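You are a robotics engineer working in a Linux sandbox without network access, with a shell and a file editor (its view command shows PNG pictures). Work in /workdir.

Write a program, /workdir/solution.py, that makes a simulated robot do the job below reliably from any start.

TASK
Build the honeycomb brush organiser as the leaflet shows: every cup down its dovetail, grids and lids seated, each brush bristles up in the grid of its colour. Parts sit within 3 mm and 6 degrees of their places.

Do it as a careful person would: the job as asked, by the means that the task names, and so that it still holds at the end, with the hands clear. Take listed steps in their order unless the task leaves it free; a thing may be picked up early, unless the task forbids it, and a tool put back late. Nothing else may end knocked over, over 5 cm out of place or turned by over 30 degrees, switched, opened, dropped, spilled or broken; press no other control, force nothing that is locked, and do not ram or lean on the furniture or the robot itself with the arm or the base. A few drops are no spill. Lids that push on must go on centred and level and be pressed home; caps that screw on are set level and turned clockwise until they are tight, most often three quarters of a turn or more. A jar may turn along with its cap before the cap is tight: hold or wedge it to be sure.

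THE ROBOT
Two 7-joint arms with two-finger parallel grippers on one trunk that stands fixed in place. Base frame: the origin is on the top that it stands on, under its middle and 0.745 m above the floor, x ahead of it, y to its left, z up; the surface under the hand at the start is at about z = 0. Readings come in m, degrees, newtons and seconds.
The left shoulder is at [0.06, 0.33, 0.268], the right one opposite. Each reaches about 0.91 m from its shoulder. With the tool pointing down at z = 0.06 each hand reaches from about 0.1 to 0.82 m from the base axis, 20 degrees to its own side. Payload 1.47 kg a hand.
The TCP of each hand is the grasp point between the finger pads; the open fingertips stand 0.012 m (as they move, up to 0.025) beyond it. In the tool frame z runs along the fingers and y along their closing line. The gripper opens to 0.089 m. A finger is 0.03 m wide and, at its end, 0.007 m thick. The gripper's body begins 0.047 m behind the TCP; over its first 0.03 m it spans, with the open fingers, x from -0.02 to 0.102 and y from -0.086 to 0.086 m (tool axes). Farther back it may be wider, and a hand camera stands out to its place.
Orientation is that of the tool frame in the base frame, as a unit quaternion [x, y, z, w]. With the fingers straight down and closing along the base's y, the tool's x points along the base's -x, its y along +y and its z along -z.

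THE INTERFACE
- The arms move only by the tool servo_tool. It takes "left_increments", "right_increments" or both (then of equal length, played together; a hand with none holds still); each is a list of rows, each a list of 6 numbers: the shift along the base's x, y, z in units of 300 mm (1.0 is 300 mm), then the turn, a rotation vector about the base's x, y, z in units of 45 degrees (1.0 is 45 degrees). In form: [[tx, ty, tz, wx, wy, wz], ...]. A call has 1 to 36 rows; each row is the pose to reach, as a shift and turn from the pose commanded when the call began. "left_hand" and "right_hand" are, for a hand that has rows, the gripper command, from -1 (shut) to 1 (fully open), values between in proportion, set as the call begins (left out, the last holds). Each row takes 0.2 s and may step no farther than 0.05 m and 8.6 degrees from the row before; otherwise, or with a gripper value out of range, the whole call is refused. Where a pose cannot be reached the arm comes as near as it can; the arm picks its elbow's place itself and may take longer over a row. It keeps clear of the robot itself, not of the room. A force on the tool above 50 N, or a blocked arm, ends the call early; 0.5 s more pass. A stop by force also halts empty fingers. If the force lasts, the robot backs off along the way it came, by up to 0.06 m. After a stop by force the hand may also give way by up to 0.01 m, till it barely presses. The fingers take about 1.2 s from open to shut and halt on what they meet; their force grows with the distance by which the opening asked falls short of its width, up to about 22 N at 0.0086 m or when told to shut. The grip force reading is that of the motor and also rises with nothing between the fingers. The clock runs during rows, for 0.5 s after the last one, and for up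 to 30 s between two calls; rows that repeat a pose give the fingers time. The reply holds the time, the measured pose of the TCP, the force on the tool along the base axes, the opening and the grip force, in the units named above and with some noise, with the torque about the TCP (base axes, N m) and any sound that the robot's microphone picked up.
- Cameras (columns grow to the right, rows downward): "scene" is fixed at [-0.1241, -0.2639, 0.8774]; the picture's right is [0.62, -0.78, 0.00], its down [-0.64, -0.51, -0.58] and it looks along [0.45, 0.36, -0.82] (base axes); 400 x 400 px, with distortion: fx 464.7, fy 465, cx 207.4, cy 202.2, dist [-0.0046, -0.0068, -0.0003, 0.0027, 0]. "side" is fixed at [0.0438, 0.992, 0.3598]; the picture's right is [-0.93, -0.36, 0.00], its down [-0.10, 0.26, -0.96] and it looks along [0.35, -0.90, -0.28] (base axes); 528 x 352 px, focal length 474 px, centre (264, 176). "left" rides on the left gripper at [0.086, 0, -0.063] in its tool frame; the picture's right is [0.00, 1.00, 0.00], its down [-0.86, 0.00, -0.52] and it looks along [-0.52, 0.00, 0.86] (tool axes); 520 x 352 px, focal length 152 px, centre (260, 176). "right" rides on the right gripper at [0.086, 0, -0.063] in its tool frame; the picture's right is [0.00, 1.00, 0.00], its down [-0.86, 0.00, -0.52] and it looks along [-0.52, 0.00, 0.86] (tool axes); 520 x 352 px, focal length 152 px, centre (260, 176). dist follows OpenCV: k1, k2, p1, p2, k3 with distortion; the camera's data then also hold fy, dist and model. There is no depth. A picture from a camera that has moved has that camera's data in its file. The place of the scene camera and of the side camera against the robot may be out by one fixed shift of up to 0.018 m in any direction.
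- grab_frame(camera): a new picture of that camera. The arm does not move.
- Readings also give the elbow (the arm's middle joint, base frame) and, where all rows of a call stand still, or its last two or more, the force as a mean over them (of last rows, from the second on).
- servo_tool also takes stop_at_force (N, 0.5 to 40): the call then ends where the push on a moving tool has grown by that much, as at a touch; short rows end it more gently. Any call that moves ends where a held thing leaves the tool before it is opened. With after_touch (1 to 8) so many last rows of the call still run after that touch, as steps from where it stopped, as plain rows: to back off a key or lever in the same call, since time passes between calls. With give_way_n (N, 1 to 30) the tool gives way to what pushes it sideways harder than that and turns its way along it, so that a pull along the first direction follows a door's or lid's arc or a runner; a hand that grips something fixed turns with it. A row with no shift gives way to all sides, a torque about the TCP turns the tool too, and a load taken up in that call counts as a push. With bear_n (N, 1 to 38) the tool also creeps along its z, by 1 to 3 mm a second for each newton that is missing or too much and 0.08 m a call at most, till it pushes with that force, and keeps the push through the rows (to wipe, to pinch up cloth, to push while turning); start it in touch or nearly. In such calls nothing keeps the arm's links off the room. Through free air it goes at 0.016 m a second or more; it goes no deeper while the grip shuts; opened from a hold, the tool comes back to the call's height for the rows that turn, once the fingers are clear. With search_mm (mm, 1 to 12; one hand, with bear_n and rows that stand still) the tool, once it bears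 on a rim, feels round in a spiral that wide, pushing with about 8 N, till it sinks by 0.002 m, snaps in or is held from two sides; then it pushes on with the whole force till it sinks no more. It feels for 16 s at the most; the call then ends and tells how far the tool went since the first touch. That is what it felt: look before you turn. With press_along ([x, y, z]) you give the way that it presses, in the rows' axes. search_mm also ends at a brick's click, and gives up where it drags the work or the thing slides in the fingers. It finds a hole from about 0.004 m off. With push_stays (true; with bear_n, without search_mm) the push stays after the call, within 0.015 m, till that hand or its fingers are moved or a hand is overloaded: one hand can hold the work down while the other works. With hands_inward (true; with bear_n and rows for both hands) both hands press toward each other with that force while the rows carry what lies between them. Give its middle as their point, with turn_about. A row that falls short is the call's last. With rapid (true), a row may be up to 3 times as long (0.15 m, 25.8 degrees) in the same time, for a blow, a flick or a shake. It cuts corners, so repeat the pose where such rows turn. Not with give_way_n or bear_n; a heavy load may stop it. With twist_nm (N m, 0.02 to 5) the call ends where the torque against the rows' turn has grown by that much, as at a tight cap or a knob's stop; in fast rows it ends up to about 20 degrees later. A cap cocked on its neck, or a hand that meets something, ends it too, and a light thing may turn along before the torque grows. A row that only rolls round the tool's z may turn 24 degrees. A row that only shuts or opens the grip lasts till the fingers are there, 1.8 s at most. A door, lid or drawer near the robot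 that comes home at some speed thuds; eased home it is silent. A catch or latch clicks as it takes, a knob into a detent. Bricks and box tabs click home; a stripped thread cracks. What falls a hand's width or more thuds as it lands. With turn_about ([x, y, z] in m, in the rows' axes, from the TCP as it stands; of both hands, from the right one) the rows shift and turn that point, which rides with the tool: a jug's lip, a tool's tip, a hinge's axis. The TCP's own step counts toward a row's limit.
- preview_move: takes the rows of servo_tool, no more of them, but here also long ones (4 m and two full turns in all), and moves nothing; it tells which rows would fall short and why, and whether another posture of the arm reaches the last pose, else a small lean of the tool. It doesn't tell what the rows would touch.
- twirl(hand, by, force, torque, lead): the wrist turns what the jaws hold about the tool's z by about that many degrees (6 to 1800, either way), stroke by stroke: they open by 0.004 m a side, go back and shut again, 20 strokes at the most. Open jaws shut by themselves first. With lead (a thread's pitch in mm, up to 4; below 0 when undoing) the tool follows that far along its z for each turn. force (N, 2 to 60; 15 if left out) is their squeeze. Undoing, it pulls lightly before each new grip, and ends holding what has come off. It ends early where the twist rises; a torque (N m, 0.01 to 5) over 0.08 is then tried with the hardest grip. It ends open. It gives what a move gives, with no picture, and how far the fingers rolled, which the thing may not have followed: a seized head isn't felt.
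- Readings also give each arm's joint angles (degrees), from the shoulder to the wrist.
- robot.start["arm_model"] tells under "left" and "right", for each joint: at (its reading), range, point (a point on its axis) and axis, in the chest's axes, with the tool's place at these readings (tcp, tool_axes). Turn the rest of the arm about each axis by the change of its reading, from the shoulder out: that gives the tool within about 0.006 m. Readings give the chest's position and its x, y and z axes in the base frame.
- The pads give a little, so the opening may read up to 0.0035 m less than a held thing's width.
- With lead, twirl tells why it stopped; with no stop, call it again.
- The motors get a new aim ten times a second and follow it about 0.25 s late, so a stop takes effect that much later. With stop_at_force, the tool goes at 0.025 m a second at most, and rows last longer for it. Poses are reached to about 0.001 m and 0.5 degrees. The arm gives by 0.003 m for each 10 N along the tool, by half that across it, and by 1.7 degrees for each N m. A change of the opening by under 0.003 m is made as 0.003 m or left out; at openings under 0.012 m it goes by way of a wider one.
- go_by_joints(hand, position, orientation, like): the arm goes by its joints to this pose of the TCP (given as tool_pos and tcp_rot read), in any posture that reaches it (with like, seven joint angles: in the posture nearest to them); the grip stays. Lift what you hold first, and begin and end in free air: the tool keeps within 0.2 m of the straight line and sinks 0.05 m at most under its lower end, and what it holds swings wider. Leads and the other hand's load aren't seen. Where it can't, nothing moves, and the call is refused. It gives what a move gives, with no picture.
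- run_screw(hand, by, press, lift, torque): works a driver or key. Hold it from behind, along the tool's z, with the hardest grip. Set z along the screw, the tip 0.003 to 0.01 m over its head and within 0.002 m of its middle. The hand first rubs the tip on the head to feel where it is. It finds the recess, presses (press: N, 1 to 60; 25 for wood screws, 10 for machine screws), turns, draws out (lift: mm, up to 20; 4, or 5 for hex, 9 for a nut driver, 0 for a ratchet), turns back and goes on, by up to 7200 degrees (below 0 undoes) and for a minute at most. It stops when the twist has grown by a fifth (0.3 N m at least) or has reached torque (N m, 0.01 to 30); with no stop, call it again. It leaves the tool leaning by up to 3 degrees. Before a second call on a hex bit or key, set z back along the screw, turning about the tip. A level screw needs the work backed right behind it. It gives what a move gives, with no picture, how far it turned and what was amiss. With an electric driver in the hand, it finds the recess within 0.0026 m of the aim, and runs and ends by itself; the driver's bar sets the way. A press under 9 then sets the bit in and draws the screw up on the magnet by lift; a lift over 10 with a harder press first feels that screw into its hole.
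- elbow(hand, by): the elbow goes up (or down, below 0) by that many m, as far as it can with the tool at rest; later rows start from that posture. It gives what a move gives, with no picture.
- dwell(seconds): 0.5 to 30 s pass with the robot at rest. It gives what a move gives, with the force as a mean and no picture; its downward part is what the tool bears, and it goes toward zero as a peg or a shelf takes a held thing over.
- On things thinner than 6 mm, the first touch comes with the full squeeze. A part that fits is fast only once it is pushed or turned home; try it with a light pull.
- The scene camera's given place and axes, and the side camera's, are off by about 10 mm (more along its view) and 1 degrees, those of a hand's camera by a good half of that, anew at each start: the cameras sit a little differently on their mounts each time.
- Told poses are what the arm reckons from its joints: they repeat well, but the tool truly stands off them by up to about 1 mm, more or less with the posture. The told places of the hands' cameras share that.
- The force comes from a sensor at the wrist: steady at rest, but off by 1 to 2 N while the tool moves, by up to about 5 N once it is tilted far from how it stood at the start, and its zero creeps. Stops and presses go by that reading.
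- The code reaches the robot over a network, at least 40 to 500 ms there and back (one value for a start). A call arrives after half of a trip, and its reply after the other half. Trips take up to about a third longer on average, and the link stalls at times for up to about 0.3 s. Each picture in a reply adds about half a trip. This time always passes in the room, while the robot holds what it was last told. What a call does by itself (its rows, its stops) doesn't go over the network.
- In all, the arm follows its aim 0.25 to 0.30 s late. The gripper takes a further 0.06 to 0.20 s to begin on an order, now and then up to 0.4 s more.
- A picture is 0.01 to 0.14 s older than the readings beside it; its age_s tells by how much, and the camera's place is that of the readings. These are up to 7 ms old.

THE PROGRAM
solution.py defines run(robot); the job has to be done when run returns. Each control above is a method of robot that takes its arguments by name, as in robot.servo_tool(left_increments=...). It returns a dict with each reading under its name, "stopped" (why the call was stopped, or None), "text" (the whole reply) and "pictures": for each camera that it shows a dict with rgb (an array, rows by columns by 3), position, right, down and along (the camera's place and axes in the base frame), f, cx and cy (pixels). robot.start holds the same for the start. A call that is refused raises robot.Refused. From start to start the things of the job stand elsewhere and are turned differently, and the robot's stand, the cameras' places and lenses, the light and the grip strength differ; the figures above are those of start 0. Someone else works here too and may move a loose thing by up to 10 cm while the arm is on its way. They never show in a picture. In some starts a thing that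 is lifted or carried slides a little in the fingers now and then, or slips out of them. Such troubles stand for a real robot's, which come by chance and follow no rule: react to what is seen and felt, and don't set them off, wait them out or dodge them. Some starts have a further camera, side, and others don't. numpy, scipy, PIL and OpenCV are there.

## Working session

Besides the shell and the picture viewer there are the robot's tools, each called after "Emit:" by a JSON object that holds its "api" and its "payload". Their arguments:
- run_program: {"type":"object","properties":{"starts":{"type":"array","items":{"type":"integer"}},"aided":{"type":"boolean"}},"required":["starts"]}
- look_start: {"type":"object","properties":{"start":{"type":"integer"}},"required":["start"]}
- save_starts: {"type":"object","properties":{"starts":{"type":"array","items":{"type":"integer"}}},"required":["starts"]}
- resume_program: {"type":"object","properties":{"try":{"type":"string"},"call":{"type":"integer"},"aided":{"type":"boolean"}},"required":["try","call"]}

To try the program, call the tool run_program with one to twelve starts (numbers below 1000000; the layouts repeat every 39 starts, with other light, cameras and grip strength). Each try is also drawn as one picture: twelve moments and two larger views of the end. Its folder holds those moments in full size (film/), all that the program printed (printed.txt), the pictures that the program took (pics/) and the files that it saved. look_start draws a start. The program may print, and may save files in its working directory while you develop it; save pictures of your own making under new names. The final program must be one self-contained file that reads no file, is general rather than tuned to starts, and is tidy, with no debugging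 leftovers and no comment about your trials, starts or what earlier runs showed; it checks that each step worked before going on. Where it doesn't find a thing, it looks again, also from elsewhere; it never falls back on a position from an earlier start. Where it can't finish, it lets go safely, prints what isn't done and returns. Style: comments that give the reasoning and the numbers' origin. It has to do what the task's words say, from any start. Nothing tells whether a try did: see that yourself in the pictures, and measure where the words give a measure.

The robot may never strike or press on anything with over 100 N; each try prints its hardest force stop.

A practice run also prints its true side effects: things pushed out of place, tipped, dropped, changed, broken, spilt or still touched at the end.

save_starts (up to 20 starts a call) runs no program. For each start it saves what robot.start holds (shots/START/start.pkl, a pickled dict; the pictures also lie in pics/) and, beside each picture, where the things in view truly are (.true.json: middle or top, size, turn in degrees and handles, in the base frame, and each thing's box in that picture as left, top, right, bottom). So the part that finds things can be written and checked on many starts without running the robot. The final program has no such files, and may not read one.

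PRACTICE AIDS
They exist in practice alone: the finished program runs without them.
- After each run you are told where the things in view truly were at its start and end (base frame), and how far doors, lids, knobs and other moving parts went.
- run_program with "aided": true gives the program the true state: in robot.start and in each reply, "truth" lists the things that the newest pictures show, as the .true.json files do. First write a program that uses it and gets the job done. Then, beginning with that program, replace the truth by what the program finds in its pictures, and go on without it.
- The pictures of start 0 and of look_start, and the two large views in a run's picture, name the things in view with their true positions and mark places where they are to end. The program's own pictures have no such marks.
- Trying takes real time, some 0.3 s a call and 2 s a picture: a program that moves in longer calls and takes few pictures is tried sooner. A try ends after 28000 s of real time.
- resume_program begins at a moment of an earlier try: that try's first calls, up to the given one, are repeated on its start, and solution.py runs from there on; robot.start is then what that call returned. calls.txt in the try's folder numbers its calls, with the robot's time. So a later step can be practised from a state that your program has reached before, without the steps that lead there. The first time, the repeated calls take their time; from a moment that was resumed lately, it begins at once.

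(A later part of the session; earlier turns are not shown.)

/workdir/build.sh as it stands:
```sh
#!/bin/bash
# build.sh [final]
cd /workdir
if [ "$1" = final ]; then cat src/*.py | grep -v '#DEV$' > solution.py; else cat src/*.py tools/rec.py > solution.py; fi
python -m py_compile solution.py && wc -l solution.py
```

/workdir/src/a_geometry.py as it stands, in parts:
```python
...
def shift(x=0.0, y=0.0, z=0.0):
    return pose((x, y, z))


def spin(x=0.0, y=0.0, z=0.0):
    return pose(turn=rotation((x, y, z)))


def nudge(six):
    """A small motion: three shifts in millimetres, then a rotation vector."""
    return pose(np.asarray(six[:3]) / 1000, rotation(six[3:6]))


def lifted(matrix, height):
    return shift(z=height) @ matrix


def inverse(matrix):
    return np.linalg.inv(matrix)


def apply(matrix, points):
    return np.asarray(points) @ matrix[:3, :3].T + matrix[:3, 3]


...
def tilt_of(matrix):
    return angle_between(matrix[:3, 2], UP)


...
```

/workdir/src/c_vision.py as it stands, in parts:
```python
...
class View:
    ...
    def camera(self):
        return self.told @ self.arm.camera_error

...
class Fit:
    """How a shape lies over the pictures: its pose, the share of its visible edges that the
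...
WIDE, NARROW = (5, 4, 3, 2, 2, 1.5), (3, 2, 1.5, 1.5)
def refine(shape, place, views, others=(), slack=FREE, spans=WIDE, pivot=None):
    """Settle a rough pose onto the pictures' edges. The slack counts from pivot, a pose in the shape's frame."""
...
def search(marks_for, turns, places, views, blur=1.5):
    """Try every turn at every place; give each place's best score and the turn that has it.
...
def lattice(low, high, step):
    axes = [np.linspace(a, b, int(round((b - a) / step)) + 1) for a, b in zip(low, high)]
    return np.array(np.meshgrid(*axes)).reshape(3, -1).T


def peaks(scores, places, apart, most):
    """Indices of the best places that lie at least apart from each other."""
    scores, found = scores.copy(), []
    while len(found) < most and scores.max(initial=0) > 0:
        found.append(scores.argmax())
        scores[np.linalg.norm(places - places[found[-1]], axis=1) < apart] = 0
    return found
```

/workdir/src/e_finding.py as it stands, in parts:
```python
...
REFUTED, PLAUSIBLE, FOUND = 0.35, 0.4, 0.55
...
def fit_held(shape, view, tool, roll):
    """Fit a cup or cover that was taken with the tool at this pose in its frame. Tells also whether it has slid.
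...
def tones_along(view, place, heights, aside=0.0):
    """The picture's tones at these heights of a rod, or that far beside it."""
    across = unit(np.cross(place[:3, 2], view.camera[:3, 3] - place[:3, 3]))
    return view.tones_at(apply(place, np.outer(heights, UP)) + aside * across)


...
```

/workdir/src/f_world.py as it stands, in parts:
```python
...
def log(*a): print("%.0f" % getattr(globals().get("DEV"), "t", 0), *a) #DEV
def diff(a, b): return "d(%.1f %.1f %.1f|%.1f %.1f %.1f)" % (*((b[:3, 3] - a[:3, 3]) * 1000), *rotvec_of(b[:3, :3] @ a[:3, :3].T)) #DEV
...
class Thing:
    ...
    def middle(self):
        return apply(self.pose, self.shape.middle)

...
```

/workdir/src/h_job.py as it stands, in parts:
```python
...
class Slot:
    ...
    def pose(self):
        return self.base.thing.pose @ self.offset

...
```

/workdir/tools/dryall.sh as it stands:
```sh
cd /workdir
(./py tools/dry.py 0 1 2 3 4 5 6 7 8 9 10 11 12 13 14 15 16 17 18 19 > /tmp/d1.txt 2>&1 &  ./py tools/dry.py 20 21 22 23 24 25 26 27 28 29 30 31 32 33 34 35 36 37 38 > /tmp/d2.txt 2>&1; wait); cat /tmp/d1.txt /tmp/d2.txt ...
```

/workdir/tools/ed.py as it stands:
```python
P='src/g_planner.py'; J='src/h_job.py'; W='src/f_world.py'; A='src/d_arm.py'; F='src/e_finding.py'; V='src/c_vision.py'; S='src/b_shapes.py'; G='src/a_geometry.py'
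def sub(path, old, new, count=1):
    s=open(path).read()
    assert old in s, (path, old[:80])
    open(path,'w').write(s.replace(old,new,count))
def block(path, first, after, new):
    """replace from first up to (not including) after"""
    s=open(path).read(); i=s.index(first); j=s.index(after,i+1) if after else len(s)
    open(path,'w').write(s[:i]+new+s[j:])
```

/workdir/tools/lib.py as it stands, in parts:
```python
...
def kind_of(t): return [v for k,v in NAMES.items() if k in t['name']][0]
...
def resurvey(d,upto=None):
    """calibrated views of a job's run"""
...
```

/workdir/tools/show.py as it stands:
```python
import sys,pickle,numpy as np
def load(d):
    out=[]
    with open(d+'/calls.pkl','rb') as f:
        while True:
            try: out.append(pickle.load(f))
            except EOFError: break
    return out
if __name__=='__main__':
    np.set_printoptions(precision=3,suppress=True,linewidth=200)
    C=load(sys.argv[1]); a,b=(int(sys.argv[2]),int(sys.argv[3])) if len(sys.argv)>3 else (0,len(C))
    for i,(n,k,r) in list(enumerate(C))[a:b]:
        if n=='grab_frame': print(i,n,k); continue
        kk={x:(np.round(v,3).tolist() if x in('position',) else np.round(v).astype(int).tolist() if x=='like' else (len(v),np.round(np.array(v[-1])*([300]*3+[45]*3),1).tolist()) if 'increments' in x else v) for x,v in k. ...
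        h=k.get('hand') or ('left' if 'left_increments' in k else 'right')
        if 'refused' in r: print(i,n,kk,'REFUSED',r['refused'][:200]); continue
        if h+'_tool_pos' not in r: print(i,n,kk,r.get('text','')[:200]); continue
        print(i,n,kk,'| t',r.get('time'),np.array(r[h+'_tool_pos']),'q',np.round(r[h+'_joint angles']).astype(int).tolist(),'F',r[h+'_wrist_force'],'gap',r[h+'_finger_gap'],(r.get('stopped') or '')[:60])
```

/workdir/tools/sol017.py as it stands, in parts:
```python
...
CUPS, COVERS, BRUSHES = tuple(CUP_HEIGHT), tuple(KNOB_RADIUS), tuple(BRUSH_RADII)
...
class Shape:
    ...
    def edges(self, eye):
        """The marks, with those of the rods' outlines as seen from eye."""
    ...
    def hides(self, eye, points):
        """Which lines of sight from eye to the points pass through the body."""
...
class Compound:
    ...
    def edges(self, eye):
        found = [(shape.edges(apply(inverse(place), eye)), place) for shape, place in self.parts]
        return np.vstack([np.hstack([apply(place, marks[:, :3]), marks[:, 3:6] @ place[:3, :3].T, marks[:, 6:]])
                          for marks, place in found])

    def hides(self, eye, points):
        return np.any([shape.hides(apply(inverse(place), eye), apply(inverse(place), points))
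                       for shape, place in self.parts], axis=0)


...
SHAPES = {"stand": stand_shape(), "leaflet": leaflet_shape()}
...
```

```bash
cd /workdir && ./py - <<'EOF'
from ed import *
block(F,'def fit_held(shape, view, tool, roll):','def tones_along(','''def fit_held(shape, view, tool, roll):
    """Fit a cup or cover that was taken with the tool at this pose in its frame. Tells also whether it has slid.

    A knob lets its cover turn by roll degrees or so.
    """
    expected, pads = view.tool @ inverse(tool), tool @ shift(z=0.015)

    def best(alongs, drops, pivots, rank):
        starts = [lifted(expected @ pads @ nudge((along, 0, 0, 0, pivot, 0)) @ inverse(pads), -drop / 1000)
                  for along, drop, pivot in itertools.product(alongs, drops, pivots)]
        return max((refine(shape, start, [view], (), (2, 0.7, 2, 0.7, 5, roll), WIDE + NARROW, pads) for start in starts), key=rank)

    fit = refine(shape, expected, [view], (), (1.7, 0.7, 0.7, 0.7, 1.5, roll), WIDE, pads)
    slid = best((-5, 0, 5), (0, 5, 10, 15), (-12, 0, 12), lambda fit: fit.support)      # as far as its weight takes it
    log("  free", "%.2f > %.2f %d" % (fit.support, slid.support, slid.seen), diff(inverse(view.tool) @ expected @ pads, inverse(view.tool) @ slid.pose @ pads)) #DEV
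    if max(fit.support, slid.support) < FOUND - 0.1:
        # A knock may push it up the fingers and turn it right round. Among so many poses, only a good fit counts.
        knocked = best((-9, 0, 9), (8, 0, -8, -16, -24), range(-100, 101, 10), lambda fit: fit.support * min(fit.seen, 45))
        log("  wide", "%.2f %d" % (knocked.support, knocked.seen), diff(inverse(view.tool) @ expected @ pads, inverse(view.tool) @ knocked.pose @ pads)) #DEV
        slid = knocked if knocked.support > FOUND and knocked.seen > 35 else slid
    return (slid, True) if slid.support > max(fit.support + 0.1, PLAUSIBLE) else (fit, False)


''')
EOF
cat > /tmp/t9.py <<'EOF'
from lib import *
import time
d=sys.argv[1]; C,A,V,stand=resurvey(d); ims=[]
for t in map(float,sys.argv[2:]):
    v=min(V,key=lambda v:abs(v.t-t)); r=C[v.n][2]; s=r['snap']; k=s['held']
    t0=time.process_time(); fit,slid=fit_held(SHAPES[k],v,s['taken'],5 if k in COVERS else .7)
    c=apply(fit.pose,(.0031 if k in CUPS else 0,0,SHAPES[k].middle[2]))
    tr=min([x for x in r['truth'] if kind_of(x)==k],key=lambda x:np.linalg.norm(c-x['centre']))
    print(t,k,slid,'%.2f %d'%(fit.support,fit.seen),(c-tr['centre'])*1000,tilt_of(fit.pose),tr['tilt'],'cpu %.1f'%(time.process_time()-t0))
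EOF
./py /tmp/t9.py runs/021_start4 196 219 243 265
```

```text
0   free 0.24 > 0.28 67 d(0.7 -0.1 -0.1|0.2 11.6 0.2)
0   wide 0.54 85 d(10.0 0.4 -12.0|-0.0 29.0 -0.0)
196.0 tall False 0.24 69 [  1.347   3.787 -19.58 ] 0.5411954664298012 30 cpu 2.1
0   free 0.21 > 0.24 75 d(-2.1 0.1 -1.3|-0.0 -10.7 0.0)
0   wide 0.39 90 d(-11.1 0.3 0.4|-1.0 78.2 -0.1)
219.0 tall False 0.21 69 [  0.069  -1.485 -25.53 ] 0.2120642923171661 55 cpu 2.1
0   free 0.16 > 0.20 77 d(5.7 0.4 0.2|-0.1 -12.5 -0.2)
0   wide 0.38 52 d(-15.3 0.1 3.2|-0.0 93.5 -0.0)
243.0 tall False 0.16 69 [  0.189  -4.293 -29.99 ] 0.5288218998844443 67 cpu 2.0
0   free 0.20 > 0.24 69 d(1.9 -0.5 -1.3|0.0 1.7 -0.2)
0   wide 0.42 56 d(-2.3 0.1 -4.7|-0.2 90.7 -0.2)
265.0 tall False 0.20 69 [ -0.102  -9.049 -30.505] 1.0285384028807896 87 cpu 2.0
```

```bash
cd /workdir && ./py - <<'EOF'
from ed import *
block(F,'def fit_held(shape, view, tool, roll):','def tones_along(','''def knocked_poses(shape, view, expected, pads):
    """Rough poses of a held part that a knock has pushed up the fingers or turned right round between them."""
    anchor, grip = pads[:3, 3], expected @ pads
    places = apply(grip, lattice((-0.02, 0, -0.035), (0.02, 0, 0.02), 0.0015))
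    turns = [(grip @ spin(y=pivot) @ inverse(pads))[:3, :3] for pivot in range(-110, 111, 4)]

    def marks_for(view, turn):
        eye = turn.T @ (view.camera[:3, 3] - grip[:3, 3]) + anchor
        marks = shape.edges(eye)
        return marks[~shape.hides(eye, marks[:, :3])] - (*anchor, 0, 0, 0, 0)

    scores, best = search(marks_for, turns, places, [view], 1.0)
    return [pose(places[k], turns[best[k]]) @ shift(*-anchor) for k in peaks(scores, places, 0.004, 12)]


def fit_held(shape, view, tool, roll):
    """Fit a cup or cover that was taken with the tool at this pose in its frame. Tells also whether it has slid.

    A knob lets its cover turn by roll degrees or so.
    """
    expected, pads = view.tool @ inverse(tool), tool @ shift(z=0.015)

    def best_of(starts):
        fits = [refine(shape, start, [view], (), (2, 0.7, 2, 0.7, 5, roll), WIDE + NARROW, pads) for start in starts]
        return max(fits, key=lambda fit: fit.support * min(fit.seen, 30), default=Fit(expected, 0, 0))

    fit = refine(shape, expected, [view], (), (1.7, 0.7, 0.7, 0.7, 1.5, roll), WIDE, pads)
    slid = best_of(lifted(expected @ pads @ nudge((along, 0, 0, 0, pivot, 0)) @ inverse(pads), -drop)     # by its weight
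                   for along, drop, pivot in itertools.product((-5, 0, 5), (0, 0.005, 0.01, 0.015), (-12, 0, 12)))
    log("  free", "%.2f > %.2f %d" % (fit.support, slid.support, slid.seen), diff(inverse(view.tool) @ expected @ pads, inverse(view.tool) @ slid.pose @ pads)) #DEV
    if max(fit.support, slid.support) < FOUND - 0.1:
        knocked = best_of(knocked_poses(shape, view, expected, pads))
        log("  wide", "%.2f %d" % (knocked.support, knocked.seen), diff(inverse(view.tool) @ expected @ pads, inverse(view.tool) @ knocked.pose @ pads)) #DEV
        slid = knocked if knocked.support > FOUND and knocked.seen > 30 else slid   # among so many, only a good fit counts
    return (slid, True) if slid.support > max(fit.support + 0.1, PLAUSIBLE) else (fit, False)


''')
EOF
./py /tmp/t9.py runs/021_start4 196 219 243 265
```

```text
0   free 0.24 > 0.28 67 d(0.7 -0.1 -0.1|0.2 11.6 0.2)
0   wide 0.76 87 d(10.2 0.8 -13.7|0.2 30.0 0.1)
196.0 tall True 0.76 87 [0.584 0.233 1.104] 30.12861098679212 30 cpu 0.4
0   free 0.21 > 0.24 75 d(-2.1 0.1 -1.3|-0.0 -10.7 0.0)
0   wide 0.73 104 d(4.3 0.4 -23.2|-0.7 53.4 0.3)
219.0 tall True 0.73 104 [0.163 0.84  1.308] 53.53095376976621 55 cpu 0.5
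0   free 0.16 > 0.20 77 d(5.7 0.4 0.2|-0.1 -12.5 -0.2)
0   wide 0.72 107 d(0.1 0.3 -24.9|-0.8 67.4 0.0)
243.0 tall True 0.72 107 [ 0.176 -0.541  0.53 ] 67.35525635013587 67 cpu 0.5
0   free 0.20 > 0.24 69 d(1.9 -0.5 -1.3|0.0 1.7 -0.2)
0   wide 0.68 44 d(-8.6 0.5 -27.5|-0.5 87.1 0.3)
265.0 tall True 0.68 44 [0.37  1.733 0.916] 87.080620542726 87 cpu 0.5
```

```bash
cd /workdir && ./build.sh && timeout 570 bash tools/dryall.sh
```

```text
2450 solution.py
2 30 71s loL:0.2/0.6/0.8Ff
4 43 85s taL:0.5/0.2/1.1Ff meL:0.0/0.6/0.5Ff
7 33 76s loL:0.2/0.6/0.8Ff
9 47 78s meL:0.2/0.6/0.5Ff loL:0.2/0.6/1.0Ff loL:0.3/0.6/0.7Ff^
12 39 69s loL:0.2/0.6/1.0Ff
14 24 77s meL:0.0/0.6/0.8Ff
16 37 73s meL:0.0/0.6/0.8Ff loL:0.5/0.6/0.7Ff
20 29 71s loL:0.5/0.6/0.5Ff
21 31 72s loL:0.2/0.6/1.3Ff
23 33 71s loL:0.2/0.6/0.8Ff
24 34 71s loL:0.3/0.6/0.8Ff
26 25 84s loL:0.2/0.6/0.8Ff
28 32 62s loL:0.5/0.6/0.8Ff
30 31 68s loL:0.2/0.6/1.3Ff
33 29 68s loL:0.2/0.6/0.9Ff
35 28 68s loL:0.5/0.6/0.8Ff
36 41 80s loL:0.3/0.6/0.8Ff loL:0.3/0.6/1.1Ff^
37 31 75s meL:0.2/0.2/0.6Ff
```

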